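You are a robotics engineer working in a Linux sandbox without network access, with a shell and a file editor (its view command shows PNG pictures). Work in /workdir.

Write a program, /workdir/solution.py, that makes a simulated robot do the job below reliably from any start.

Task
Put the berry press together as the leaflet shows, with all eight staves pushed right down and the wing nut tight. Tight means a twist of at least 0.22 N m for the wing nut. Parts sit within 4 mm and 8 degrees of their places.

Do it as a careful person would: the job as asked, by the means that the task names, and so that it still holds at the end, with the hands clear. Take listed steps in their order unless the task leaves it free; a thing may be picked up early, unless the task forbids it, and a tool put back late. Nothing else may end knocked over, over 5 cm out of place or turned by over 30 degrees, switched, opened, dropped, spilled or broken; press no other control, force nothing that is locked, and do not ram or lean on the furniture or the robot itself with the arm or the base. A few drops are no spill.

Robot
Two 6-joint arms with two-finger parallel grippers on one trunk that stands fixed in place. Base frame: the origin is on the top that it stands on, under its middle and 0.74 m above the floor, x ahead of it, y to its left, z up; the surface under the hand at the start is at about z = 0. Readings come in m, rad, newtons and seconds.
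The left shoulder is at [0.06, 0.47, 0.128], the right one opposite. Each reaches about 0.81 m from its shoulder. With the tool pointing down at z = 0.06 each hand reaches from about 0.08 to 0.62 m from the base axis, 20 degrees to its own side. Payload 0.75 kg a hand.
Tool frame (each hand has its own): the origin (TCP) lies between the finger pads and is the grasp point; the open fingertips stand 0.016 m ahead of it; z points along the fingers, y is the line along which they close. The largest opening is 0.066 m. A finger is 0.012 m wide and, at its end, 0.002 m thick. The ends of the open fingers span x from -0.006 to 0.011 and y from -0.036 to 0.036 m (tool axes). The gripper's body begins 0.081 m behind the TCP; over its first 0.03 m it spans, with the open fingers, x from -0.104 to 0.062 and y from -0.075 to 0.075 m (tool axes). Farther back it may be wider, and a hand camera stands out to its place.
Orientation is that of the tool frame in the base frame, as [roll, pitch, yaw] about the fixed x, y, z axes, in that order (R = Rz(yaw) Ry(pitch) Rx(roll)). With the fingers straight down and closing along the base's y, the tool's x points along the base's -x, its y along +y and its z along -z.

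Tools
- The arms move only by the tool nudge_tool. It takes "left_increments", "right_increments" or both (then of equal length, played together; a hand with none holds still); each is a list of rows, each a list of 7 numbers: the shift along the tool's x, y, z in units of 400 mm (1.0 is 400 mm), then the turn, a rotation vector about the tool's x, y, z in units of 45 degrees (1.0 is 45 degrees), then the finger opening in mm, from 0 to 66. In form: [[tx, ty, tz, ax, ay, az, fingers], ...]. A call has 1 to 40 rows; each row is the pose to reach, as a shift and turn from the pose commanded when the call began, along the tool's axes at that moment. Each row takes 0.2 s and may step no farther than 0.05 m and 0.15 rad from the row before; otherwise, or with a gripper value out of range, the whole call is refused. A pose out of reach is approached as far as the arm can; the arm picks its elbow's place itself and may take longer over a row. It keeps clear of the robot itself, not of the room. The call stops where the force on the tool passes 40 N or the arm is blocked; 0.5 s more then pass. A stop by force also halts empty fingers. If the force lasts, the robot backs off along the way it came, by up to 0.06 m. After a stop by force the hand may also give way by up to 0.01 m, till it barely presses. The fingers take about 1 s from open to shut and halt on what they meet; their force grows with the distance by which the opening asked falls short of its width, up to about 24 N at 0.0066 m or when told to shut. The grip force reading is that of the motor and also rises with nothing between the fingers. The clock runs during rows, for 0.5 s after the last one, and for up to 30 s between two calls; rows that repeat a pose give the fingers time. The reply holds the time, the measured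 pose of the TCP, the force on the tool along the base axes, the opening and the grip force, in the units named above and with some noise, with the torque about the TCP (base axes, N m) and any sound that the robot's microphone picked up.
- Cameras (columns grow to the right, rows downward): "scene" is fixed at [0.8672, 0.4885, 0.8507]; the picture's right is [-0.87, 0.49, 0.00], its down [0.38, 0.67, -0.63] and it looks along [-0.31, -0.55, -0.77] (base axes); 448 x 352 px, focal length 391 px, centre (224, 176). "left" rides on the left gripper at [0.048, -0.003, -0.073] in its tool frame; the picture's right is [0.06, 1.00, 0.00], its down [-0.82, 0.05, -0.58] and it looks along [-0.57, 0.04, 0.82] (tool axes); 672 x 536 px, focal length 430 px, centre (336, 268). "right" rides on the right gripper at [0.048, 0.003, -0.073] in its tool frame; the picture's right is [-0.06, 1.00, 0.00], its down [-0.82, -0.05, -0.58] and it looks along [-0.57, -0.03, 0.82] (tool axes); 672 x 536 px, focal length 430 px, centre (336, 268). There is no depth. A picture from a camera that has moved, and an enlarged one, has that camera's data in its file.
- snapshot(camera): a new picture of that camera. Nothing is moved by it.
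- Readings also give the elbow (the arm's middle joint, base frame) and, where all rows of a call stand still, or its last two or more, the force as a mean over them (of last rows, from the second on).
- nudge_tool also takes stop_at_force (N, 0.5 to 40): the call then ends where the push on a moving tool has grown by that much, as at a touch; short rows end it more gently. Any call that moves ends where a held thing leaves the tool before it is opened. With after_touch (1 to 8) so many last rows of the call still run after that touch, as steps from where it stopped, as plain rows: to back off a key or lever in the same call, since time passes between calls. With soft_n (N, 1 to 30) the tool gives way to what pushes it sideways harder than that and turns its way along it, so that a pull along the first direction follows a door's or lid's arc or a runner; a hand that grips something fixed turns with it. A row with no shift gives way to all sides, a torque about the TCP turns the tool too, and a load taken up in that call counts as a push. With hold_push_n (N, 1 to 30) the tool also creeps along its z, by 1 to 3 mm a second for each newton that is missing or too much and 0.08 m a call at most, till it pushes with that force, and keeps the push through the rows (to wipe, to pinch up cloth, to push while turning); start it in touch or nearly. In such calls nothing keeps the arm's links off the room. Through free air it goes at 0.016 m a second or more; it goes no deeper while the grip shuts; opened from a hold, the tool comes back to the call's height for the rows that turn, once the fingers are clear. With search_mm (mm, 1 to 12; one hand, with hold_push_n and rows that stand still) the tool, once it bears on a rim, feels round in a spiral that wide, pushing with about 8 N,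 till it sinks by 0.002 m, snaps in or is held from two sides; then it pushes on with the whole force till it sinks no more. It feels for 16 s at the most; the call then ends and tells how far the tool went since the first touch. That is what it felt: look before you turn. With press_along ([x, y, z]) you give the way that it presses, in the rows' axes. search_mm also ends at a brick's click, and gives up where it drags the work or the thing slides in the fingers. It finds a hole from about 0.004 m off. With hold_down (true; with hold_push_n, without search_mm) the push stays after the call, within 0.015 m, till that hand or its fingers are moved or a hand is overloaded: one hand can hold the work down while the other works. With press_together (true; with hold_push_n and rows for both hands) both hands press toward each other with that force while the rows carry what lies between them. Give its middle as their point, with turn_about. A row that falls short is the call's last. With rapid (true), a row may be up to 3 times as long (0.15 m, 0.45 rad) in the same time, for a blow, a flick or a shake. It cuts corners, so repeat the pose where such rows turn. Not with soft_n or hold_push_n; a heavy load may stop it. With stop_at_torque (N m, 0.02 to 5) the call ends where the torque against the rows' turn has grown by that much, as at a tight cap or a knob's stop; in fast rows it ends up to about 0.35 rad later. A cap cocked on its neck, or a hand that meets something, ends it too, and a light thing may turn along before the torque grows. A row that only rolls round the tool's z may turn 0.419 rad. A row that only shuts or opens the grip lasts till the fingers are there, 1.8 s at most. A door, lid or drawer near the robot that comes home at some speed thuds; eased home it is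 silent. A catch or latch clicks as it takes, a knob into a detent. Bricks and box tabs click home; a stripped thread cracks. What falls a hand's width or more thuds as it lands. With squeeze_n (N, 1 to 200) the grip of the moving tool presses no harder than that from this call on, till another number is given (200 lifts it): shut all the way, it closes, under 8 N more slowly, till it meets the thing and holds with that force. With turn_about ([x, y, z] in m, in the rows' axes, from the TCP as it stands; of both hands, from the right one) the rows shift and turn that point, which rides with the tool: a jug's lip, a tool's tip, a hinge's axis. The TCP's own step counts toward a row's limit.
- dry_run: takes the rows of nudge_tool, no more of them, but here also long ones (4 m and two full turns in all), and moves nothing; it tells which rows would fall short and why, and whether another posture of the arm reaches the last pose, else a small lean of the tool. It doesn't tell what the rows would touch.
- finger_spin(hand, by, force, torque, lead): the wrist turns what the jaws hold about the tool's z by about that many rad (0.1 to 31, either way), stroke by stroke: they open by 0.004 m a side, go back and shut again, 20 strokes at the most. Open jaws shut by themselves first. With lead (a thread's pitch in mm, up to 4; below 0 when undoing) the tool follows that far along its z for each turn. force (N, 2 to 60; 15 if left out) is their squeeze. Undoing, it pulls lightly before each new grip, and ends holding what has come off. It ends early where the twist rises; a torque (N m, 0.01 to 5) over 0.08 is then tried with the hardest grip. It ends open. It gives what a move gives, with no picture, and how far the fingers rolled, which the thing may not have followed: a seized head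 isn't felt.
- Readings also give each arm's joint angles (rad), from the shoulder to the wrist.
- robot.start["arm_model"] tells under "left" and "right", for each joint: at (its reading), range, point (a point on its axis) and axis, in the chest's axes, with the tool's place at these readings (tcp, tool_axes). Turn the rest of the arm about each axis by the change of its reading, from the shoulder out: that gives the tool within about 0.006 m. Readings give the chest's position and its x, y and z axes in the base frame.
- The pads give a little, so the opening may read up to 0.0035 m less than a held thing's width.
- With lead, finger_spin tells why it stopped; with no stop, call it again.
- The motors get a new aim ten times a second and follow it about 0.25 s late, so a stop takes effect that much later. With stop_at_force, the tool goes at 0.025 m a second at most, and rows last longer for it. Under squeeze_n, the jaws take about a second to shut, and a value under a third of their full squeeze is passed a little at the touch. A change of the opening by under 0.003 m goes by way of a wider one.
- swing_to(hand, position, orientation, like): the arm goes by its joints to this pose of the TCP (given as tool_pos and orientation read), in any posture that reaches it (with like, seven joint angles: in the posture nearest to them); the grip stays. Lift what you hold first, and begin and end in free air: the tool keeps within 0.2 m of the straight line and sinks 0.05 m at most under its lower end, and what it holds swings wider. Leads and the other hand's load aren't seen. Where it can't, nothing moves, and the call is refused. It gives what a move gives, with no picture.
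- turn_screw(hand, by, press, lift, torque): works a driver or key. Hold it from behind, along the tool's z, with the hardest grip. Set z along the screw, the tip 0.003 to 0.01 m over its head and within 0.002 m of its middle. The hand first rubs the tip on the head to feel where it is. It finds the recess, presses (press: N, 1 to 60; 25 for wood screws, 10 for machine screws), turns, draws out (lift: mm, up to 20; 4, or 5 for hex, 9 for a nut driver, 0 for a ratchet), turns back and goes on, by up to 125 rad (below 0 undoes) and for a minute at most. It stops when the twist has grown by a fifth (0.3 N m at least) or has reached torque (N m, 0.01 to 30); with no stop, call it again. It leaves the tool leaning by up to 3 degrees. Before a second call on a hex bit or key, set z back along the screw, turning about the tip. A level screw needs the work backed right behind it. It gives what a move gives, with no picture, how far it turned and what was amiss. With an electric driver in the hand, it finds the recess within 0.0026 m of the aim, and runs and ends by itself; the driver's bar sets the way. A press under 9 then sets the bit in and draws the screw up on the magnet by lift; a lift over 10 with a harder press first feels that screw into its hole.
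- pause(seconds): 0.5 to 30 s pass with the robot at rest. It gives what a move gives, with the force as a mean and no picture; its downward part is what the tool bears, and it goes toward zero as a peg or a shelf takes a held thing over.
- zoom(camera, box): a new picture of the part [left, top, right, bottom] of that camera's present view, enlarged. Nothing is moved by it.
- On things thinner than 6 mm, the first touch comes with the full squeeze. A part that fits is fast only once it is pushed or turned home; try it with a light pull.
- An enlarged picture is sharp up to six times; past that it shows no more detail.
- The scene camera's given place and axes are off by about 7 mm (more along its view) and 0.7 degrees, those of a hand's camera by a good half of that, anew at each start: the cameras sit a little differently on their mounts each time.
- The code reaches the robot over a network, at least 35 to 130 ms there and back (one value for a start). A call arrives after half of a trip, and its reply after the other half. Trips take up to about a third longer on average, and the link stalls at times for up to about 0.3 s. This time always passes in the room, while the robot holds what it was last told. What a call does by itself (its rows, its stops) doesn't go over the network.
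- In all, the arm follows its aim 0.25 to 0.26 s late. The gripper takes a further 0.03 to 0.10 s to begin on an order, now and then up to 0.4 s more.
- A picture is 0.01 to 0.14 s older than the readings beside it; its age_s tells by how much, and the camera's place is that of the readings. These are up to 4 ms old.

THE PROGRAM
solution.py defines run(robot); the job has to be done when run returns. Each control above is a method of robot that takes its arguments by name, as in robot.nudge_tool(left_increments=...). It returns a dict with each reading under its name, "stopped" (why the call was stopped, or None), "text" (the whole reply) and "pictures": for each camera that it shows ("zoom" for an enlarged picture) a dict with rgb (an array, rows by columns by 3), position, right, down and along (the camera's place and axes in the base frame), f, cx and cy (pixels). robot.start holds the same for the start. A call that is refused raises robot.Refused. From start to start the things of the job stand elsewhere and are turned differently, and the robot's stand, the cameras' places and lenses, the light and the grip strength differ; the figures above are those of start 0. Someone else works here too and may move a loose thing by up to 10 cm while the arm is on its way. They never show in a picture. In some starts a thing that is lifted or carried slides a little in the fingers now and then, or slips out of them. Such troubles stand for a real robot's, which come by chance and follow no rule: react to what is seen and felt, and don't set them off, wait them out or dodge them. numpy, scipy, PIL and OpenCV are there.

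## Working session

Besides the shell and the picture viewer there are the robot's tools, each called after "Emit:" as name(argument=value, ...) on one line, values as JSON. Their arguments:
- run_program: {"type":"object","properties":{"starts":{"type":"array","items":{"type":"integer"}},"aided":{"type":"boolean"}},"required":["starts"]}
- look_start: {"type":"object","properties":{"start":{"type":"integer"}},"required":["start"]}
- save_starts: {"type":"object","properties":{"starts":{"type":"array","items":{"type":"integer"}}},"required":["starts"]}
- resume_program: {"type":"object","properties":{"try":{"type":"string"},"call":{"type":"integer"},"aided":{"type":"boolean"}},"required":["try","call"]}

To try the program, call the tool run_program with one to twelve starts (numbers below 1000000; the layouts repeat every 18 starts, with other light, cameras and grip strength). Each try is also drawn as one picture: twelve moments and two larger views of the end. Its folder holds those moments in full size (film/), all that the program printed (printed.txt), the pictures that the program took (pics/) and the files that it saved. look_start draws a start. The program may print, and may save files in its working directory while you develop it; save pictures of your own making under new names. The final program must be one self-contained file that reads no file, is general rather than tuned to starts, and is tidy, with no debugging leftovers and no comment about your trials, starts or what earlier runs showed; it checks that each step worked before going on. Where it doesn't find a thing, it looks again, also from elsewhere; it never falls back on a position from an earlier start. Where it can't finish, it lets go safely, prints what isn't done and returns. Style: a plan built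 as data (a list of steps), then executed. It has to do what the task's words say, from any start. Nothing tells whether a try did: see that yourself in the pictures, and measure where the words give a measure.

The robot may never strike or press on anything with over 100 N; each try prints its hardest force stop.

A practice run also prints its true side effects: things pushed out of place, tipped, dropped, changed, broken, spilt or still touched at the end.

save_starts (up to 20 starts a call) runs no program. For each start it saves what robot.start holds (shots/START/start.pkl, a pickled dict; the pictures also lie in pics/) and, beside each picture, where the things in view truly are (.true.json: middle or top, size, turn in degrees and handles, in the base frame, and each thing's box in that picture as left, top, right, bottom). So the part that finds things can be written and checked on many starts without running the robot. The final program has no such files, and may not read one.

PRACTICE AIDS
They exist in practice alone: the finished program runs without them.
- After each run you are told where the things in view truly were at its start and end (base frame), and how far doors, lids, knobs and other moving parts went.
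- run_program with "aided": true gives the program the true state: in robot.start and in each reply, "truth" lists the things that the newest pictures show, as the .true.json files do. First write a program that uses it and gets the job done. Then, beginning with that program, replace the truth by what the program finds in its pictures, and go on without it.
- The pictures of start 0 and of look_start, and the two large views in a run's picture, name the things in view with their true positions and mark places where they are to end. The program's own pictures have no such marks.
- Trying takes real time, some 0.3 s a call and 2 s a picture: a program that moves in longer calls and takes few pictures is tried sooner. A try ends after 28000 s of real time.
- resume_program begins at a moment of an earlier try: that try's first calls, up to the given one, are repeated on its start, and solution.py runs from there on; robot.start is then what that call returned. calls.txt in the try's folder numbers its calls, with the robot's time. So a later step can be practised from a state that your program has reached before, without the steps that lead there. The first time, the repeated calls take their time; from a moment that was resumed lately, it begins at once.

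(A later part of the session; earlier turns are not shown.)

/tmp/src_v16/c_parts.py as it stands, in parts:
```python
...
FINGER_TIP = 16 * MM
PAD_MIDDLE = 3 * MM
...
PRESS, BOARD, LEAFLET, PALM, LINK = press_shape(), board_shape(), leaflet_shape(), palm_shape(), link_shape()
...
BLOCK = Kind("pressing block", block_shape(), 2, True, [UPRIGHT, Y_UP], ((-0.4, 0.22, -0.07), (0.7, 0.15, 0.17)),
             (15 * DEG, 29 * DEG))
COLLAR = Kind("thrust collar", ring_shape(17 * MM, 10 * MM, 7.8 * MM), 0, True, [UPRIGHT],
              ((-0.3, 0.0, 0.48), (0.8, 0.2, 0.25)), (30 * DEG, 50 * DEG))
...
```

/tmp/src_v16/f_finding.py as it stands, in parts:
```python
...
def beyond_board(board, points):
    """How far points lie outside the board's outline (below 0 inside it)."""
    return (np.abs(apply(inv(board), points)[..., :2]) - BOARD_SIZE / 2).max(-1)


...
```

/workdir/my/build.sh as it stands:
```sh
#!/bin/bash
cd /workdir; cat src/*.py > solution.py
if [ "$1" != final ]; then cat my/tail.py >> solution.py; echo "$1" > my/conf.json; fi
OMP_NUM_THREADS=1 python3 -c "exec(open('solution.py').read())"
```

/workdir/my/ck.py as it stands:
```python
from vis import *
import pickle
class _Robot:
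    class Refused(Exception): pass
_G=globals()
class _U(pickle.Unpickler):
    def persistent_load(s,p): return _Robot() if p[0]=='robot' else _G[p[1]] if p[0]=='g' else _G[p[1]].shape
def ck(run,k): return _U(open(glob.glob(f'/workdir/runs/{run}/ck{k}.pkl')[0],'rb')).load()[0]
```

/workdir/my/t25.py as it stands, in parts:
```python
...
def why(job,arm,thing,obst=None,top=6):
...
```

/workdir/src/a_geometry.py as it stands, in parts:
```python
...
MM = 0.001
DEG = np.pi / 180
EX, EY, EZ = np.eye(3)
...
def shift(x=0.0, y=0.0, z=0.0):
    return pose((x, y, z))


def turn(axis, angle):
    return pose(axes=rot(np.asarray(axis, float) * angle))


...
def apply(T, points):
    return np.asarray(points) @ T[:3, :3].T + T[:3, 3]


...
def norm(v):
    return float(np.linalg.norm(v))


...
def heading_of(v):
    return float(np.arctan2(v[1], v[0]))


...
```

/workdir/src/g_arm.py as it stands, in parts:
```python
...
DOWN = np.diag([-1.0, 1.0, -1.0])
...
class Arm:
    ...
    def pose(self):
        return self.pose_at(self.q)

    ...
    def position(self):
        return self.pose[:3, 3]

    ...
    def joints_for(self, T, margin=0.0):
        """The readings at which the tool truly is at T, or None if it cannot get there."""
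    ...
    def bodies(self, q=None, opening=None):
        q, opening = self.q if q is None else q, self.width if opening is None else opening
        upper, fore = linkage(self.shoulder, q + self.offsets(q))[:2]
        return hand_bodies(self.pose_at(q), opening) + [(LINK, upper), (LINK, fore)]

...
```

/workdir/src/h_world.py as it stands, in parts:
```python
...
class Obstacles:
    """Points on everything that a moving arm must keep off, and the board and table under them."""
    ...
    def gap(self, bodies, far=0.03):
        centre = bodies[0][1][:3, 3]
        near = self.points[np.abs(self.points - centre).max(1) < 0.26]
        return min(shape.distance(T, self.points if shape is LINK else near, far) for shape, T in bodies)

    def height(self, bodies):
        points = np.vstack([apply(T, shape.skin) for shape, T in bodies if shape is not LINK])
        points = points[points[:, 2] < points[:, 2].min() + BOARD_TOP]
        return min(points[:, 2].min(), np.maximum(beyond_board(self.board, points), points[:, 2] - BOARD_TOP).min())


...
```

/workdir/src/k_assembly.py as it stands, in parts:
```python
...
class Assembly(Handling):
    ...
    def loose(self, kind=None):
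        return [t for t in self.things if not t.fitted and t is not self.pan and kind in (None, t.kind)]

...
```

```bash
cd /workdir; cat src/g_arm.py
```

```text
# ---------------------------------------------------------------- the arms

UPPER_ARM, FOREARM, HAND = np.hypot(0.06, 0.3), 0.3, 0.1997
ELBOW_BEND = np.arctan2(0.06, 0.3)
JOINT_LOW = np.array([-2.9, -1.7, ELBOW_BEND + 0.18, -2.9, 0.2, -2.98])
JOINT_HIGH = np.array([2.9, 1.21, 2.9, 2.9, 2.12, 2.98])
SLIDING_LAG = np.array([3, 10, 8, 3, 4, 3]) * 1e-3
ROLL_STIFFNESS = 7.3
WOBBLE = spread_of(0.5 * MM, 0.15 * DEG)
WIDE_OPEN = 66 * MM
DOWN = np.diag([-1.0, 1.0, -1.0])


def linkage(shoulder, q):
    """The poses of the upper arm, the forearm and the tool, and the tool's Jacobian."""
    side = np.sign(shoulder[1])
    base = rot(-side * q[0] * EZ)
    upper = pose(shoulder, base @ rot((q[1] + ELBOW_BEND) * EY))
    fore = pose(shoulder + UPPER_ARM * upper[:3, 2], base @ rot((q[1] + q[2]) * EY))
    rolled = fore[:3, :3] @ rot(-side * q[3] * EZ)
    axes = rolled @ rot(q[4] * EY) @ rot(-side * q[5] * EZ)
    wrist = fore[:3, 3] + FOREARM * fore[:3, 2]
    tool = pose(wrist + HAND * axes[:, 2], axes)
    hinges = np.array([-side * EZ, base[:, 1], base[:, 1], -side * fore[:3, 2], rolled[:, 1], -side * axes[:, 2]])
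    levers = tool[:3, 3] - [shoulder, shoulder, fore[:3, 3], wrist, wrist, wrist]
    return upper, fore, tool, np.vstack([np.cross(hinges, levers).T, hinges.T])


def solve_joints(shoulder, T):
    """The joint angles, elbow up and wrist bent down, that put the tool at T; None if it is too far."""
    side = np.sign(shoulder[1])
    wrist = T[:3, 3] - HAND * T[:3, 2] - shoulder
    cosine = (wrist @ wrist - UPPER_ARM ** 2 - FOREARM ** 2) / (2 * UPPER_ARM * FOREARM)
    if abs(cosine) > 1:
        return None
    bend, heading = np.arccos(cosine), heading_of(wrist)
    lean = np.arctan2(norm(wrist[:2]), wrist[2]) - np.arctan2(FOREARM * np.sin(bend), UPPER_ARM + FOREARM * cosine)
    rest = rot(-(lean + bend) * EY) @ rot(-heading * EZ) @ T[:3, :3]
    return np.array([-side * heading, lean - ELBOW_BEND, bend + ELBOW_BEND, -side * np.arctan2(rest[1, 2], rest[0, 2]),
                     np.arccos(np.clip(rest[2, 2], -1, 1)), -side * np.arctan2(rest[2, 1], -rest[2, 0])])


def burden(q):
    """How much of its own weight the arm bears at the shoulder and at the elbow, each up to 1."""
    return np.array([(np.sin(q[1] + ELBOW_BEND) + np.sin(q[1] + q[2])) / 2, np.sin(q[1] + q[2])])


def hand_bodies(T, opening):
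    return [(FINGERS[side], T @ shift(y=side * opening / 2)) for side in (-1, 1)] + [(PALM, T)]


class Arm:
    """An arm with soft, sticky joints whose true pose is somewhat off its readings.

    Its errors in the belief: six joint offsets, a shift of its base, two sags, and a wobble that fades as it moves.
    """

    def __init__(self, robot, belief, name):
        self.robot, self.belief, self.name = robot, belief, name
        self.side = 1 if name == "left" else -1
        self.shoulder = np.array([0.06, 0.47 * self.side, 0.128])
        lasting = np.r_[np.array([1.3, 1.1, 1.3, 3, 2.6, 4]) * DEG, [3 * MM] * 3, [0.5 * DEG] * 2]
        self.errors, self.span = np.zeros(17), belief.add(self, np.diag(np.r_[lasting ** 2, np.diag(WOBBLE)]))
        self.q = np.delete(robot.start[f"{name}_joint angles"], 2)
        self.read(robot.start)
        self.goal, self.command, self.in_step = self.q.copy(), self.q.copy(), False
        self.way, self.trim = np.ones(6, int), np.zeros((2, 6))
        self.opening, self.held, self.hold, self.fingers_seen = min(self.width, WIDE_OPEN), None, None, False
        self.mount = inv(self.as_read(self.q)) @ View.of(robot.start["pictures"][name]).camera
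        self.camera = Frame(belief, self, self.mount, spread_of(np.array([4.2, 4.2, 6.5]) * MM, 0.45 * DEG, self.mount))

    # ---- where it is

    def correct(self, change):
        self.errors += change

    def offsets(self, q):
        return self.errors[:6] + np.r_[0, self.errors[9:11] * burden(q), 0, 0, 0]

    def as_read(self, q):
        return linkage(self.shoulder, q)[2]

    def pose_at(self, q):
        return nudged(moved(self.as_read(q + self.offsets(q)), self.errors[6:9]), self.errors[11:])

    @property
    def pose(self):
        return self.pose_at(self.q)

    @property
    def position(self):
        return self.pose[:3, 3]

    def rates(self):
        jacobian = linkage(self.shoulder, self.q + self.offsets(self.q))[3]
        rates = self.belief.blank()
        rates[:, self.span] = np.c_[jacobian, np.eye(6, 3), jacobian[:, 1:3] * burden(self.q), np.eye(6)]
        return rates

    def joints_for(self, T, margin=0.0):
        """The readings at which the tool truly is at T, or None if it cannot get there."""
        q = solve_joints(self.shoulder, moved(nudged(T, -self.errors[11:]), -self.errors[6:9]))
        if q is None:
            return None
        q = q - self.offsets(q)
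        q[5] = wrap(q[5])
        return q if np.all((q > JOINT_LOW + margin) & (q < JOINT_HIGH - margin / 4)) else None

    def must_reach(self, T):
        q = self.joints_for(T)
        if q is None:
            raise Trouble(f"the {self.name} arm cannot reach {T[:3, 3].round(3)}")
        return q

    def raised(self, q, height):
        """Joint angles with the tool so much higher, drawn in as far as that takes."""
        T = self.pose_at(q)
        for inward in np.arange(0, 0.3, 0.01) if height else ():
            above = self.joints_for(moved(T, height * EZ + inward * unit((self.shoulder - T[:3, 3]) * [1, 1, 0])))
            if above is not None and abs(above[5] - q[5]) < 1:
                return above
        return np.clip(q + height * np.array([0, -2.2, 0, 0, 1.8, 0]), JOINT_LOW, JOINT_HIGH) if height else q

    def bodies(self, q=None, opening=None):
        q, opening = self.q if q is None else q, self.width if opening is None else opening
        upper, fore = linkage(self.shoulder, q + self.offsets(q))[:2]
        return hand_bodies(self.pose_at(q), opening) + [(LINK, upper), (LINK, fore)]

    def read(self, reply):
        self.width = reply[f"{self.name}_gripper_width"]
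        self.wrench = np.r_[reply[f"{self.name}_contact_force"], reply[f"{self.name}_wrist_torque"]]
        axes = Rotation.from_euler("xyz", reply[f"{self.name}_orientation"]).as_matrix()
        self.read_pose(pose(reply[f"{self.name}_tool_pos"], axes), np.delete(reply[f"{self.name}_joint angles"], 2))

    def read_pose(self, T, q):
        _, _, tool, jacobian = linkage(self.shoulder, q)
        weighted = jacobian.T * np.repeat([1, 0.05], 3)
        q = q + np.linalg.solve(weighted @ jacobian + 1e-3 * np.eye(6), weighted @ step_between(tool, T))
        kept = np.exp(-norm(q - self.q) / 0.6 - 0.12 * min(1, norm(q - self.q) / 0.01))
        self.q = q
        self.errors[11:] *= kept
        span, rates = slice(self.span.stop - 6, self.span.stop), self.belief.blank()
        rates[:, span] = kept * np.eye(6)
        self.belief.redefine(span, rates, (1 - kept ** 2) * WOBBLE)

    def snapshot(self):
        view = View.of(self.robot.snapshot(camera=self.name)["pictures"][self.name])
        self.read_pose(view.camera @ inv(self.mount), self.q)
        view.camera = self.camera.pose
        return view

    # ---- how it moves

    def aim(self, goal):
        """The command that leaves the joints at goal when they arrive the way they last went."""
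        sag = np.r_[0, [0.024, 0.006] * burden(goal), 0, 0.002, 0]
        return goal - sag + SLIDING_LAG * (2 * self.way - 1) + self.trim[self.way, range(6)]

    def send(self, commands, **options):
        """Plays joint commands as rows, in as few calls as it takes; returns the last reply."""
        commands = list(commands)
        while True:
            start, rows = self.as_read(self.command), []
            while commands and len(rows) < 40 and (not rows or norm(rows[-1][3:6]) < 3.4):
                step = step_between(self.as_read(self.command), self.as_read(commands[0]))
                most = 0.4 if np.array_equal(self.command[:5], commands[0][:5]) else 0.14
                share = min(1, 0.047 / (norm(step[:3]) + 1e-9), most / (norm(step[3:]) + 1e-9))
                self.command = commands.pop(0) if share == 1 else self.command + (commands[0] - self.command) * min(share, 0.7)
                local = inv(start) @ self.as_read(self.command)
                rows.append([*(local[:3, 3] / 0.4).tolist(), *(rotvec(local) / (45 * DEG)).tolist(), round(self.opening / MM, 2)])
            reply = self.call("nudge_tool", **{f"{self.name}_increments": rows}, **options)
            if reply["stopped"]:
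                self.lose_step()
            if self.held and (self.width < self.hold.width - 6 * MM or "left the tool" in (reply["stopped"] or "")):
                self.lose_hold()
            if reply["stopped"] and not options:
                raise Trouble(f"the {self.name} arm was stopped: {reply['stopped']}")
            if reply["stopped"] or not commands:
                return reply

    def call(self, control, **arguments):
        try:
            reply = getattr(self.robot, control)(**arguments)
        except self.robot.Refused as refusal:
            raise Trouble(f"{control} was refused: {refusal}") from refusal
        self.read(reply)
        return reply

    def lose_step(self):
        """After a call that chose its own end, the command is known only roughly."""
        self.goal, self.in_step = self.q.copy(), False
        self.command = self.aim(self.goal)

    def lose_hold(self):
        thing, self.held = self.held, None
        thing.attach(None)
        thing.found = thing.fitted
        raise Slip(f"the {thing.kind.name} slipped out of the fingers")

    def regain_step(self):
        T = self.as_read(self.command)
        self.call("swing_to", hand=self.name, position=T[:3, 3].tolist(), like=np.insert(self.command, 2, 0).tolist(),
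                  orientation=Rotation.from_matrix(T[:3, :3]).as_euler("xyz").tolist())
        self.in_step = True

    def follow(self, goals, free=True, **options):
        """Leads the joints through goals, one a row. A free run teaches how far they come to rest off their aim."""
        commands, run = [], np.zeros(6)
        for goal, ahead in zip(goals, [*goals[2:], goals[-1], goals[-1]]):
            way = np.where(np.abs(ahead - self.goal) > 1.5e-3, ahead > self.goal, self.way)
            way = np.where(np.abs(goal - self.goal) > 1e-3, goal > self.goal, way)
            run = run * (way == self.way) + np.abs(goal - self.goal)
            self.way, self.goal = way, goal
            commands.append(self.aim(goal))
        reply = self.send(commands, **options)
        if free and self.in_step:
            error = np.clip(self.goal - self.q, -0.03, 0.03) * (run > 0.008)
            self.trim += 0.3 * error
            self.trim[self.way, range(6)] += 0.45 * error
        return reply

    def sweep(self, start, end, pace=0.04):
        """Goals along a straight way of the joints, easing in and out."""
        poses = [self.as_read(q) for q in np.linspace(start, end, 5)]
        steps = np.abs([step_between(a, b) for a, b in itertools.pairwise(poses)])
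        length = 4 * max(max(norm(s[:3]) / pace, norm(s[3:]) / 0.135) for s in steps)
        strides = np.r_[0.4, 0.75, np.ones(max(0, int(np.ceil(length - 2.3)))), 0.75, 0.4] if length > 0.5 else np.ones(1)
        return [start + (end - start) * share for share in np.cumsum(strides) / strides.sum()]

    def line(self, start, end, pace=8 * MM):
        """Goals along a straight way of the tool."""
        step = step_between(start, end)
        count = int(max(2, np.ceil(norm(step[:3]) / pace), np.ceil(norm(step[3:]) / 0.1)))
        return [self.must_reach(nudged(start, step * k / count)) for k in range(1, count + 1)]

    def onward(self, offset, pace=8 * MM):
        """Goals that carry on from the last one by an offset of the tool."""
        start = self.pose_at(self.goal)
        return self.line(start, moved(start, offset), pace)

    def run_up(self, T, direction, length=12 * MM):
        """Goals that come to T along a direction, with every joint sliding, as it must to end where it is told."""
        goal = self.must_reach(T)
        before = self.joints_for(moved(T, -length * direction))
        if before is None:
            before = 2 * goal - self.must_reach(moved(T, length * direction))
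        lead = goal - before
        lead = np.where(lead < -1e-3, -1, 1) * np.maximum(np.abs(lead), 0.013)
        return [goal - lead * share for share in (1, 1, 0.7, 0.45, 0.2, 0, 0)]

    def miss(self, T, point, direction):
        """How far a point (in the tool's frame) lies sideways of where it would with the tool at T."""
        return norm(cross(apply(T, point) - apply(self.pose, point), direction))

    def settle(self, T, direction, point, tolerance, tries=2):
        """Comes to T again and again until a point on the tool lies within a tolerance of its line."""
        for _ in range(tries):
            error = step_between(self.pose, T)
            if self.miss(T, point, direction) < tolerance and norm(error[:3]) < 3 * MM and norm(error[3:]) < 1.2 * DEG:
                return
            goals = self.run_up(T, direction)
            self.follow(self.sweep(self.goal, goals[0], 0.015) + goals[1:])

    def roll_to(self, angle):
        """Turns the last joint alone."""
        angles = np.linspace(self.goal[5], angle, 2 + int(abs(angle - self.goal[5]) / 0.36))[1:]
        self.follow([np.r_[self.goal[:5], a] for a in (*angles, angle, angle)], free=False)

    def relax(self):
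        """Stops pushing: the command comes back to where the joints are."""
        self.goal = self.q.copy()
        calm = self.aim(self.goal) - SLIDING_LAG * (2 * self.way - 1)
        self.send(np.linspace(self.command, calm, 4)[1:])

    def set_opening(self, opening):
        self.opening = float(np.clip(opening, 0, WIDE_OPEN))
        self.send([self.command])
```

```bash
cd /workdir/my; cat t25.py; cat x1.py; cat mock.py | head -80; ls ../runs/019_start42/ck* ../runs/019_start29/ck*
```

```text
from ck import *
from collections import Counter
def why(job,arm,thing,obst=None,top=6):
    O=[(t.kind.name.split()[-1],Obstacles([t.body],job.board.pose)) for t in job.things if t is not thing and t.found and (obst is None or t in obst)]+[('leaflet',Obstacles([(LEAFLET,job.leaflet)],job.board.pose))]
    G=reachable_grasps(arm,thing); rows=[]; N=['f','f','palm','upper','fore']
    for g in G:
        T=thing.pose@g.tool; op=g.opening-10*MM; ob=O[-1][1]
        lift=max(0,TIP_HEIGHT-ob.height(hand_bodies(T,op)+hand_bodies(T,g.pinch.width))); T=moved(T,min(lift,g.pinch.give+2*MM)*EZ)
        worst=(g.pinch.give+2*MM-lift,'lift '+N[int(np.argmin([ob.height([b]) for b in hand_bodies(T,op)]))])
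        if worst[0]<-.008: continue
        for back in (0,STAND_OFF):
            q=arm.joints_for(T@shift(z=-back))
            if q is None: worst=min(worst,(-.001,'reach back')); continue
            B=arm.bodies(q,op)
            worst=min(worst,min((o.gap([b])-.1*back-.0015,'%s/%s %d'%(n,m,back>0)) for m,o in O for n,b in zip(N,B)))
            if back==0: worst=min(worst,(min(s.distance(at,apply(thing.pose,thing.shape.skin)) for s,at in B[:3])-2*MM,'own'))
        rows.append((worst[0],worst[1],angle_between(T[:3,2],-EZ)/DEG,heading_of(T[:3,2])/DEG,g.pinch.centre/MM,arm.joints_for(T)))
    print(arm.name,len(G),'grasps')
    for r in sorted(rows,key=lambda r:-r[0])[:top]: print('  %.1f %s tilt %.0f head %.0f'%(r[0]/MM,*r[1:4]),r[4].round(0),None if r[5] is None else r[5].round(2))
if __name__=='__main__':
    job=ck('019_start42',14)
    t=job.loose(BLOCK)[0]; print(t.position,heading_of(t.pose[:3,0])/DEG,job.leaflet[:3,3],job.pan.position)
    for a in job.arms: why(job,a,t)
    why(job,job.builder,t,[])
    job=ck('019_start29','15x'); t=job.loose(COLLAR)[0]; print(t.position,beyond_board(job.board.pose,t.position),t.pose[2,:3])
    why(job,job.helper,t,top=10)
if k == 2:
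    def experiment(job):
        arm = job.helper
        thing = min(job.loose(BLOCK), key=lambda t: norm(t.position - arm.shoulder))
        job.make_way(arm)
        for press, opening, roll in ((14, 0, 0), (25, 0, 0), (20, 12, 0), (20, 0, 1), (20, 12, 1)):
            obstacles = job.standing(thing)
            top = np.r_[thing.position[:2], 0.030]
            toward = unit((arm.shoulder - top) * [1, 1, 0])
            u = thing.pose[:3, 0] * np.sign(thing.pose[:3, 0] @ toward)
            point = top + 0.016 * u + 0.003 * toward
            T = job.touching_pose(arm, point, obstacles)
            if T is None: _L('no touching pose'); break
            if roll:
                T = T @ shift(PAD_MIDDLE, 0, 0) @ turn(EZ, np.pi * 0.999) @ shift(-PAD_MIDDLE, 0, 0)
                T = next((X for X in (moved(T, d * toward) for d in (0, .002, .004)) if arm.joints_for(X, 0.0) is not None), None)
                if T is None or job.clearance(arm, arm.must_reach(T), obstacles, 0) < 0: _L('no rolled pose'); continue
            _L('EXP', press, opening, roll, thing.position / MM, 'tilt', angle_between(T[:3, 2], -EZ) / DEG, arm.must_reach(T))
            arm.opening = opening * MM
            job.travel(arm, moved(T, 0.03 * EZ))
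            arm.follow(arm.line(moved(T, .03 * EZ), T, 4 * MM) + [arm.must_reach(T)] * 2, free=False); _L('  F', arm.wrench)
            P = moved(T, -press * MM * EZ)
            arm.follow(arm.line(T, P, 4 * MM) + [arm.must_reach(P)] * 2, free=False); _L('  F', arm.wrench)
            for n in range(2):
                Q = moved(P, 0.008 * toward)
                arm.follow(arm.line(P, Q, 2 * MM) + [arm.must_reach(Q)] * 2, free=False); _L('  F', arm.wrench); P = Q
                job.zoom(thing.position, 0.15)
            job.withdraw(arm, 0.07 * EZ)
            arm.set_opening(30 * MM)
            thing.loosen(spread_of(np.array([6, 6, 0.2]) * MM, np.array([0.2, 0.2, 10]) * DEG))
            _L('  seen', job.sight(arm, thing), thing.position / MM)
    experiment(job)
    raise SystemExit
from vis import *
import traceback
cams=pickle.load(open('cams.pkl','rb'))
NAME={PAN:'press pan',CAGE:'stave cage',STAVE:'oak stave',TUBE:'drain tube',PLATE:'pressing plate',BLOCK:'pressing block',COLLAR:'thrust collar',NUT:'wing nut'}
class Mock:
    class Refused(Exception): pass
    def __init__(s,d): s.start=d; s.calls=0; s.rows=0
def mcall(a,control,**k):
    a.robot.calls+=1; rows=k.get(a.name+'_increments',[]); a.robot.rows+=len(rows)
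    a.q=a.goal.copy(); a.width=a.opening if a.opening>0 else (a.hold.width if a.held else a.expect)
    return dict(stopped=None)
Arm.call=mcall
Arm.snapshot=lambda a:None
World.look=lambda *a,**k:None
World.see=lambda *a,**k:True
Assembly.see_press=lambda *a,**k:True
def msearch(w,things):
    for t in things: t.found=True
Handling.search=msearch
_so=Handling.shut_on
def so(w,arm,thing,spot): arm.expect=spot.width; return _so(w,arm,thing,spot)
Handling.shut_on=so
Assembly.is_seated=lambda w,s:s.thing is not None
Assembly.start_thread=lambda *a:True
LOG=[]
_pick=Handling.pick
def pk(w,arm,thing,g):
    if thing.kind is not STAVE or g.cost>.3: LOG.append('%s:%s(t%.0f s%.0f)'%(arm.name[0].upper(),thing.kind.name.split()[-1],angle_between((thing.pose@g.tool)[:3,2],-EZ)/DEG,slant(thing.kind,g.held)/DEG))
    return _pick(w,arm,thing,g)
Handling.pick=pk
_pd=Handling.put_down
def pd(w,arm,goal): LOG.append('->%.2f,%.2f'%tuple(goal[:2,3])); return _pd(w,arm,goal)
Handling.put_down=pd
_rk=Assembly.rake
def rk(w,t):
    p=t.position; _rk(w,t); LOG.append('RAKE %s %s'%(t.kind.name,(t.position-p).round(2)))
Assembly.rake=rk
_ho=Assembly.hand_over
def ho(w):
    t=w.helper.held; r=_ho(w)
    if t.kind is not STAVE: LOG.append('HAND %s %s s%.0f'%(r,t.position.round(2),slant(t.kind,inv(t.local))/DEG))
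    return r
Assembly.hand_over=ho
def make(st):
    d=pickle.load(open(f'/workdir/shots/{st}/start.pkl','rb')); job=Assembly(Mock(d)); F=cams[st][1]; T=truths(st)
    job.find_board(); b=job.board.pose; board=pose([*apply(F,[.0557,-.2465,0])[:2],0],F)
    job.leaflet=board@inv(b)@job.leaflet; job.board.put(board,np.zeros((6,6)))
    
    det=pickle.load(open(f'/tmp/det{st}.pkl','rb'))
    for kind in KIT:
        for thing,t in zip(job.all(kind),T[NAME[kind]]):
            c=np.array(t['centre'])
            if kind is PAN: P=pan_pose(t)
            elif kind is STAVE: P=pose([*c[:2],.0195],board@X_UP)
            else:
                m=[m for m in det if m[1]==kind.name and norm(m[2][:3,3]-c)<.025]
                R=max(m,key=lambda m:m[0])[2] if m else np.eye(4) if kind is not PLATE else turn(EX,.26)
                P=pose(c-R[:3,:3]@kind.shape.middle,R)
            thing.put(P,spread_of(1*MM,2*DEG)); thing.found=thing.seen=True; job.ground(thing)
    for a in job.arms: a.expect=.0118
    return job
def why(w,arm,goal):
    def gaps(q):
        B=arm.bodies(q,max(arm.width,arm.opening)); N=['f','f','palm','upper','fore']
        if arm.held: B.append((arm.held.shape,B[2][1]@arm.held.local)); N.append('held')
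        O=[(t.kind.name.split()[-1],[t.body]) for t in w.things if t is not arm.held]+[('leaflet',[(LEAFLET,w.leaflet)])]+[('arm',a.bodies()) for a in w.arms if a is not arm]
        g=min((Obstacles(b,w.board.pose).gap([x]),n,m) for m,b in O for n,x in zip(N,B)); return '%.0f %s/%s at %s'%(g[0]*1e3,*g[1:],arm.pose_at(q)[:3,3].round(2)),g[0]
    print('  start',gaps(arm.q)[0],'goal',gaps(goal)[0],arm.q.round(1),goal.round(1))
    for h in (.1,.27):
        C=[arm.q,arm.raised(arm.q,h),arm.raised(goal,h),goal]
        print('  ',h,[min((gaps(q) for q in np.linspace(a,b,6)),key=lambda g:g[1])[0] for a,b in itertools.pairwise(C)])
_route=Handling.route
def rt(w,arm,goal):
    r=_route(w,arm,goal)
    if r is None: why(w,arm,goal)
    return r
Handling.route=rt
if __name__=='__main__':
  for st in map(int,sys.argv[1:]):
    LOG.clear(); t0=time.time(); job=make(st)
../runs/019_start29/ck0.pkl
../runs/019_start29/ck1.pkl
../runs/019_start29/ck10.pkl
../runs/019_start29/ck11.pkl
../runs/019_start29/ck12.pkl
../runs/019_start29/ck13.pkl
../runs/019_start29/ck14.pkl
../runs/019_start29/ck15.pkl
../runs/019_start29/ck15x.pkl
../runs/019_start29/ck2.pkl
../runs/019_start29/ck3.pkl
../runs/019_start29/ck4.pkl
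../runs/019_start29/ck5.pkl
../runs/019_start29/ck6.pkl
../runs/019_start29/ck7.pkl
../runs/019_start29/ck8.pkl
../runs/019_start29/ck9.pkl
../runs/019_start42/ck0.pkl
../runs/019_start42/ck1.pkl
../runs/019_start42/ck10.pkl
../runs/019_start42/ck11.pkl
../runs/019_start42/ck12.pkl
../runs/019_start42/ck13.pkl
../runs/019_start42/ck14.pkl
../runs/019_start42/ck14x.pkl
../runs/019_start42/ck2.pkl
../runs/019_start42/ck3.pkl
../runs/019_start42/ck4.pkl
../runs/019_start42/ck5.pkl
../runs/019_start42/ck6.pkl
../runs/019_start42/ck7.pkl
../runs/019_start42/ck8.pkl
../runs/019_start42/ck9.pkl
```

```bash
cd /workdir; my/build.sh '{}' >/dev/null; cd my; cat > t26.py <<'EOF'
from t25 import *
job=ck('019_start42',14); t=job.loose(BLOCK)[0]
print(t.position,heading_of(t.pose[:3,0])/DEG,'leaflet',job.leaflet[:3,3],heading_of(job.leaflet[:3,0])/DEG,'pan',job.pan.position)
print(apply(job.leaflet,LEAFLET.corners).round(3))
for a in job.arms: why(job,a,t,top=4)
leaf=Obstacles([(LEAFLET,job.leaflet)],job.board.pose)
for arm in job.arms:
  for name,p in [('bore',np.r_[t.position[:2],.028])]+[('end%d%d'%(s,u),apply(t.pose,[s*.038,u*.010,0])) for s in (-1,1) for u in (-1,1)]:
    best=[]
    for pitch,swing,roll in itertools.product(np.arange(30,72,2)*DEG,np.arange(-60,61,5)*DEG,(0,)):
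        axes=turn(EZ,heading_of(p-arm.shoulder)+swing)@turn(EY,-pitch)@pose(axes=DOWN)@turn(EZ,roll)
        T=shift(*p)@axes@shift(-PAD_MIDDLE-5*MM,0,-FINGER_TIP)
        q=arm.joints_for(T,0.0)
        if q is None: continue
        B=arm.bodies(q,0)
        if leaf.height(B)<0.001: continue
        best.append((round(leaf.gap(B)/MM),round(pitch/DEG),round(swing/DEG),round(q[2],2)))
    print(arm.name,name,p.round(3),round(norm((p-arm.shoulder)[:2]),3),len(best),sorted(best)[-2:])
EOF
OMP_NUM_THREADS=1 python3 t26.py
```

```text
[ 0.6626 -0.0295  0.0219] 64.43793558257981 leaflet [ 0.2761 -0.1723  0.    ] 1.1053719177783328 pan [ 0.4287 -0.3578  0.0143]
[[ 0.132 -0.385  0.263]
 [ 0.278 -0.382 -0.001]
 [ 0.124  0.034  0.263]
 [ 0.134 -0.385  0.264]
 [ 0.28  -0.382  0.   ]
 [ 0.126  0.034  0.264]
 [ 0.27   0.037 -0.001]
 [ 0.09  -0.385  0.   ]
 [ 0.272  0.037  0.   ]
 [ 0.082  0.033  0.   ]
 [ 0.09  -0.385  0.002]
 [ 0.28  -0.382  0.002]
 [ 0.272  0.037  0.002]
 [ 0.082  0.033  0.002]]
left 0 grasps
right 43 grasps
  -22.0 upper/leaflet 0 tilt 56 head 64 [-27.  -0.  -0.] [ 0.43  1.05  0.81  1.03  0.68 -1.23]
  -23.4 upper/leaflet 0 tilt 52 head 64 [-27.  -0.  -0.] [ 0.44  1.07  0.72  0.86  0.74 -1.06]
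  -25.3 upper/leaflet 0 tilt 56 head 64 [-16.  -0.  -0.] [ 0.45  1.1   0.7   0.97  0.71 -1.15]
  -27.1 upper/leaflet 0 tilt 56 head 50 [-27.  -0.  -0.] [ 0.5   0.95  1.    0.96  0.39 -1.03]
left bore [ 0.663 -0.029  0.028] 0.783 8 [(30, 64, 5, np.float64(0.6)), (30, 64, 10, np.float64(0.55))]
left end-1-1 [ 0.655 -0.068  0.022] 0.802 0 []
left end-11 [ 0.637 -0.059  0.022] 0.783 0 []
left end1-1 [0.688 0.    0.022] 0.784 0 []
left end11 [0.67  0.009 0.022] 0.765 31 [(30, 60, 15, np.float64(0.65)), (30, 60, 20, np.float64(0.55))]
right bore [ 0.663 -0.029  0.028] 0.746 99 [(-24, 64, 25, np.float64(0.79)), (-23, 64, 30, np.float64(0.66))]
right end-1-1 [ 0.655 -0.068  0.022] 0.718 164 [(-13, 60, 35, np.float64(0.8)), (-13, 60, 40, np.float64(0.65))]
right end-11 [ 0.637 -0.059  0.022] 0.708 203 [(-14, 60, 40, np.float64(0.78)), (-14, 60, 45, np.float64(0.6))]
right end1-1 [0.688 0.    0.022] 0.785 0 []
right end11 [0.67  0.009 0.022] 0.776 8 [(-38, 60, 10, np.float64(0.55)), (-37, 58, 0, np.float64(0.54))]
```

```bash
cd /workdir; grep -n -A22 "\] rake" runs/019_start42/log.txt | cut -c1-170 | head -60; head -3 runs/019_start42/wrench.txt; cat my/tail.py | head -70
```

```text
753:[365 894] rake pressing block
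754-[366 904]   r 23 rows at [ 309. -500.  280.] err [-1.  -0.4  2.4] 0.6° dq [-1. -7. -2. -2.  1. -6.] w37.2
755-[367 910]   l 24 rows at [629.  12.  88.] err [-0.9  1.4 -3.8] 0.4° dq [-1. -1. 10. -0. -2. -1.] w29.5
756-[368 910]   see#334 l>block 0.89 n232 [-0.9 -1.9 -0.8] [-0.  -0.2  0.2] sd [2.2 2.2 1. ]
757-[370 914]   l 10 rows at [655. -11.  54.] err [-0.3  0.7 -3.9] 0.7° dq [ 0.  7. -7. -4. 10. 10.] w0.0
758-[371 920]   l 27 rows at [614. -18.  60.] err [ -1.9   0.8 -10.1] 0.9° dq [ 1.  8. 10.  2. -4.  6.] w0.0
759-[372 921]   l 3 rows at [602.  -9.  74.] err [-1.1 -0.5 -7.4] 0.7° dq [ -0.   9.   4.  19.  -8. -26.] w0.0
760-[374 923]   see#335 l>block 0.33 n251 [25.6 11.   3.3] [-0.7 -2.5  0.9] sd [6.6 6.6 1.3]
761-[374 923] search 
762-[375 923]   see#336 s>block 0.89 n187 [-0.4  1.  -0.8] [ 0.1  0.  -0. ] sd [ 5.8 12.7  9.9]
763-[375 923] relay pressing block right
764:[375 923] rake pressing block
765-[376 932]   l 10 rows at [631.  10.  95.] err [-0.4 -0.8  3.4] 0.5° dq [ -0.  -6.   4.  17.  -6. -16.] w29.8
766-[377 932]   see#337 l>block 0.92 n199 [-1.1 -1.7 -0.4] [ 0.1 -0.3 -0.1] sd [2.3 2.4 1. ]
767-[379 936]   l 10 rows at [656. -11.  47.] err [ -0.3   1.4 -10.6] 0.6° dq [  0.   9.  13. -12. -13.  11.] w0.0
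768-[380 942]   l 28 rows at [616. -19.  64.] err [-1.   0.4 -5.9] 0.8° dq [ 0.  8. -2.  4.  9. -1.] w0.0
769-[381 944]   l 5 rows at [593.   4.  89.] err [ 2.1  1.7 -2.5] 0.7° dq [ -3.   7. -10.  -4.  13.  -1.] w0.0
770-[383 945]   see#338 l>block 0.34 n194 [11.  19.1  0.4] [-0.4 -1.4 -0. ] sd [6.6 6.6 1.3]
771-[383 945] search 
772-[384 945]   see#339 s>block 0.86 n187 [-0.3  0.6 -0.5] [ 0.1 -0.  -0. ] sd [ 5.8 12.7  9.9]
773-[384 945] relay pressing block right
774:[384 945] rake pressing block
775-[385 955]   l 10 rows at [633.  23.  97.] err [-0.2  0.6  3.1] 0.3° dq [-0. -4. -6. -2. 14.  0.] w30.2
776-[386 955]   see#340 l>block 0.93 n221 [-0.8 -1.6 -0.3] [ 0.  -0.3 -0.3] sd [2.3 2.4 1. ]
777-[388 959]   l 10 rows at [659.   1.  58.] err [ 0.3 -0.2  0.2] 0.2° dq [ 0.  1. -1. -2. -3.  1.] w0.0
778-[388 959] PRINT fit the upper block: the left arm cannot reach [0.63 0.03 0.03]
779-[388 959] recover
780-[391 967]   l 26 rows at [311. 499. 282.] err [ 1.2 -1.   3.6] 1.1° dq [-1. -5. -7.  7. -4. -7.] w12.0
781-[397 969]   see#341 s>block 0.83 n200 [ 0.2  2.9 -1.3] [-0.2  0.2  0.4] sd [2.6 5.1 3.9]
782-[397 969]   see#342 s>collar 0.86 n75 [-0.5  0.6 -0.6] [-0.2 -0.1  0.2] sd [4.  5.4 4.2]
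783-[397 969]   see#343 s>nut 0.67 n103 [-0.2  1.1 -0.6] [-0.6 -0.8 -0.2] sd [2.7 6.1 3.9]
784-[397 969] is_seated pressing block
785-[397 969] search 
786-[397 969] search 
787-[397 969] relay pressing block right
788:[397 969] rake pressing block
789-[398 977]   l 24 rows at [632.  20.  95.] err [-0.7 -0.8  1.5] 0.2° dq [ 1. -2. -2.  3.  4. -1.] w30.3
790-[399 977]   see#344 l>block 0.93 n223 [-0.  -0.4 -0.5] [ 0.  -0.2  0. ] sd [2.3 2.3 0.9]
791-[401 981]   l 10 rows at [658.   1.  55.] err [-0.4 -0.  -3.5] 0.5° dq [  1.   9. -10.  -7.   9.  11.] w0.0
792-[401 981] PRINT fit the upper block: the left arm cannot reach [0.63 0.03 0.03]
793-[401 981] recover
794-[404 989]   l 26 rows at [310. 500. 276.] err [ 0.2  0.5 -1.5] 0.6° dq [ -3.  -5.  10.   2. -13.  -9.] w11.9
795-[410 991]   see#345 s>block 0.84 n200 [ 0.4  3.1 -1.1] [-0.1  0.2  0.3] sd [2.6 5.1 3.9]
796-[410 991]   see#346 s>collar 0.86 n75 [-0.5  0.6 -0.7] [-0.2 -0.1  0.1] sd [4.  5.4 4.2]
797-[410 991]   see#347 s>nut 0.67 n103 [-0.2  1.  -0.6] [-0.6 -0.8 -0.2] sd [2.7 6.1 3.9]
798-[410 991] is_seated pressing block
799-[410 991] search 
800-[410 991] search 
801-[410 991] relay pressing block right
802:[410 991] rake pressing block
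803-[411 999]   l 24 rows at [632.  20.  98.] err [-0.6 -0.5  4. ] 0.3° dq [ 0. -6.  1.  9.  2. -7.] w30.0
804-[412 999]   see#348 l>block 0.93 n216 [ 0.1  0.2 -0.3] [ 0.  -0.2  0. ] sd [2.3 2.3 0.9]
805-[414 1003]   l 10 rows at [657.   1.  50.] err [-1.5  0.1 -8. ] 0.6° dq [ 2.  6. 10. -7. -4.  9.] w0.2
806-[414 1003] PRINT fit the upper block: the left arm cannot reach [0.63 0.03 0.03]
807-[414 1003] recover
808-[417 1011]   l 26 rows at [311. 500. 280.] err [0.7 0.5 2.1] 0.3° dq [ 1.  2. -9. -4.  4. -3.] w11.9
809-[423 1013]   see#349 s>block 0.84 n200 [ 0.4  2.9 -1.2] [-0.1  0.1  0.3] sd [2.6 5.1 3.9]
810-[423 1013]   see#350 s>collar 0.86 n75 [-0.5  0.6 -0.6] [-0.2 -0.1  0.2] sd [4.  5.4 4.2]
811-[423 1013]   see#351 s>nut 0.67 n103 [-0.2  1.  -0.6] [-0.6 -0.8 -0.2] sd [2.7 6.1 3.9]
812-[423 1013] is_seated pressing block
1 0 0.8739105882561153 0.11386992017912911 1.280874211078013 0.00041833796003608705 1.7650690204952844 0.8702881698703676 0.874022040069504 0.11069773602911756 1.2782813878523358 2.2572706595788716e-05 1.7665246126989325 0.8683979482300782 0.0 0.9 2.9 -0.02 -0.03 -0.03
1 1 -0.11551383954939302 -0.3467500917561178 1.7565839550591795 -0.0031596587941892075 1.7274656031357989 -0.11242541767654092 -0.11642892601833855 -0.36347223022709046 1.7588796494062893 0.003 1.7221530556939182 -0.11642892601833854 7.3 0.3 5.0 0.07 0.26 0.01
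-1 0 -0.6457142921487905 0.04714669435970391 1.3836073267257445 -0.0015908022825222203 1.7422846859409764 -0.6441362919005321 -0.6465101587415626 0.0426106157397524 1.3837866887136627 -0.0007403532347661211 1.742254672179397 -0.6428842261235399 0.4 -1.1 4.1 0.06 -0.01 -0.02


# ======== development harness (not part of the final program)
import copyreg, json, os, pickle, sys, time, traceback, types
np.set_printoptions(precision=2, suppress=True, linewidth=200)
_G = globals()
_S = dict(calls=0, n=0, log=None, robot=None, t=0, truth=None, step='')
def _L(*a): print('[%d %.0f]' % (_S['calls'], _S['t']), *a, file=_S['log'], flush=True)
class _Robot:
    def __init__(s, r): s.r, s.start, s.Refused = r, r.start, r.Refused
    def __getattr__(s, name):
        def f(**k):
            r = getattr(s.r, name)(**k); _S['calls'] += 1; _S['t'] = r.get('t', _S['t'])
            if r.get('truth') and r.get('pictures'): _S['truth'] = r['truth']
            opts = {a: b for a, b in k.items() if 'increments' not in a and name != 'swing_to'}
            if r.get('stopped') or (opts and name not in ('zoom', 'snapshot')): _L(name, opts, '|', r.get('stopped'), '|', [l for l in r['text'].split('\n') if not l.startswith(('left_', 'right_', 'chest', 't:'))])
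            elif 'sound' in r.get('text', '') or 'heard' in r.get('text', ''): _L('SOUND', [l for l in r['text'].split('\n') if 'sound' in l or 'heard' in l])
            return r
        return f
class _P(pickle.Pickler):
    def persistent_id(s, o):
        if isinstance(o, _Robot): return ('robot',)
        if isinstance(o, (Kind, Shape)):
            for n, v in _G.items():
                if v is o: return ('g', n)
                if isinstance(v, Kind) and v.shape is o: return ('shape', n)
        if isinstance(o, type) and _G.get(o.__name__) is o: return ('g', o.__name__)
class _U(pickle.Unpickler):
    def persistent_load(s, p): return _S['robot'] if p[0] == 'robot' else _G[p[1]] if p[0] == 'g' else _G[p[1]].shape
def _name(w, f):
    return f.kind.name.split()[-1] if isinstance(f, Thing) else 'board' if f is w.board else f.name if isinstance(f, Arm) else 'cam'
_match = World.match
def _shape_name(s):
    for n, v in _G.items():
        if v is s or (isinstance(v, Kind) and v.shape is s): return n
    return 'F%d' % (1 if s is FINGERS[1] else -1)
def _mat(w, view, camera, frame, bodies, others, *a, **k):
    m = _match(w, view, camera, frame, bodies, others, *a, **k); _S['n'] += 1
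    if not hasattr(view, 'id'):
        view.id = _S['n']; cv2.imwrite('view%d.jpg' % view.id, np.ascontiguousarray(view.rgb[..., ::-1]), [1, 96, cv2.IMWRITE_JPEG_SAMPLING_FACTOR, cv2.IMWRITE_JPEG_SAMPLING_FACTOR_444])
    cam = 'scene' if camera is w.scene else camera.parent.name; m.n = _S['n']
    near = [b for b in others if b[0] is LEAFLET or norm(b[1][:3, 3] - frame.position) < 0.45]
    with open('sees.pkl', 'ab') as f: pickle.dump((m.n, view.id, view.f, view.centre, view.camera, [(_shape_name(s), T) for s, T in bodies], [(_shape_name(s), T) for s, T in near], frame.position, m.before, m.step, m.score), f)
    _S['log'].write('[%d %.0f]   see#%d %s>%s%s %.2f n%d %s %s sd %s\n' % (_S['calls'], _S['t'], m.n, cam[0], _name(w, frame), '+%d' % (len(bodies) - 1) if len(bodies) > 1 else '', m.score, m.count, (m.step[:3] / MM).round(1), (m.step[3:] / DEG).round(1), (np.sqrt(np.diag(m.before))[:3] / MM).round(1)))
    return m
World.match = _mat
_learn = World.learn
def _lea(w, camera, frame, m):
    if m.n != _S['n']: _L('    took #%d' % m.n)
    return _learn(w, camera, frame, m)
World.learn = _lea
_follow = Arm.follow
def _fol(a, goals, *x, **k):
    r = _follow(a, goals, *x, **k)
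    e = step_between(a.pose_at(goals[-1]), a.pose)
    _L('  %s %d rows at' % (a.name[0], len(goals)), (a.position / MM).round(0), 'err', (e[:3] / MM).round(1), '%.1f°' % (norm(e[3:]) / DEG), 'dq', ((a.q - goals[-1]) * 1e3).round(0), 'w%.1f' % (a.width / MM))
    return r
Arm.follow = _fol
_call = Arm.call
def _cal(a, *x, **k):
    r = _call(a, *x, **k)
    with open('wrench.txt', 'a') as f: print(a.side, int(a.in_step), *a.q, *a.command, *a.wrench, file=f)
    return r
Arm.call = _cal
def _trace(cls, names):
    for n in names:
        def wrapper(f, n):
            def g(s, *a, **k):
                _L(n, *[x.name if isinstance(x, Arm) else x.kind.name if hasattr(x, 'kind') else '' for x in a])
                return f(s, *a, **k)
```

```bash
cd /workdir; cat my/ed.py; sed -n 1,124p src/a_geometry.py | grep -n "^def \|^import\|^from" ; cd my; OMP_NUM_THREADS=1 python3 - <<'EOF'
from t25 import *
job=ck('019_start29','15x'); t=job.loose(COLLAR)[0]; print(t.position,beyond_board(job.board.pose,t.position),t.pose[2,:3], [norm((t.position-a.shoulder)[:2]) for a in job.arms], job.board.pose[:3,3])
for a in job.arms: why(job,a,t,top=6)
EOF
```

```text
import glob
def sub(key,*pairs):
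    p=glob.glob(f'/workdir/src/{key}_*.py')[0] if len(key)==1 else key
    s=open(p).read()
    for a,b in zip(pairs[::2],pairs[1::2]):
        assert s.count(a)==1,(p,s.count(a),a[:70])
        s=s.replace(a,b)
    open(p,'w').write(s)
def between(key,start,end,new):
    p=glob.glob(f'/workdir/src/{key}_*.py')[0] if len(key)==1 else key
    s=open(p).read(); assert s.count(start)==1,(s.count(start),start)
    i=s.index(start); j=s.index(end,i+len(start)) if end else len(s)
    open(p,'w').write(s[:i]+new+s[j:])
1:import functools
2:import itertools
3:from collections.abc import Callable
4:from contextlib import suppress
5:from dataclasses import dataclass, replace
6:from types import SimpleNamespace
8:import cv2
9:import numpy as np
10:from scipy.spatial import ConvexHull, KDTree
11:from scipy.spatial.transform import Rotation
30:def rot(vector):
34:def rotvec(matrix):
41:def pose(position=(0, 0, 0), axes=None):
49:def shift(x=0.0, y=0.0, z=0.0):
53:def turn(axis, angle):
57:def inv(T):
61:def apply(T, points):
65:def nudged(T, step):
70:def step_between(A, B):
75:def moved(T, offset):
79:def norm(v):
83:def unit(v):
88:def skew(v):
92:def cross(a, b):
96:def carry(origin, new_origin):
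103:def wrap(angle, period=2 * np.pi):
107:def heading_of(v):
111:def angle_between(a, b):
115:def aligning(a, b):
120:def spread_of(shifts, turns, axes=np.eye(3)):
[0.7591 0.2812 0.0051] 0.02170877004572133 [-0.0003 -0.0007  1.    ] [0.7241657642566636, 1.0261768483242544] [ 0.5721  0.0021 -0.    ]
left 27 grasps
  1.8 own tilt 38 head -15 [0. 0. 0.] [ 0.25  1.15  0.49  0.04  0.86 -0.01]
  0.9 f/nut 0 tilt 45 head -15 [0. 0. 0.] [ 0.25  1.02  0.79  0.04  0.56 -0.01]
  -0.8 lift f tilt 45 head -30 [0. 0. 0.] [ 0.18  1.06  0.72  0.43  0.67 -0.56]
  -1.9 lift palm tilt 38 head -0 [0. 0. 0.] [ 0.31  1.16  0.47 -0.21  0.91 -2.73]
  -1.9 lift f tilt 38 head -30 [0. 0. 0.] [0.19 1.17 0.47 0.29 0.91 2.72]
  -2.4 f/nut 0 tilt 52 head -30 [0. 0. 0.] [ 0.17  1.    0.9   0.7   0.47 -0.83]
right 0 grasps
```

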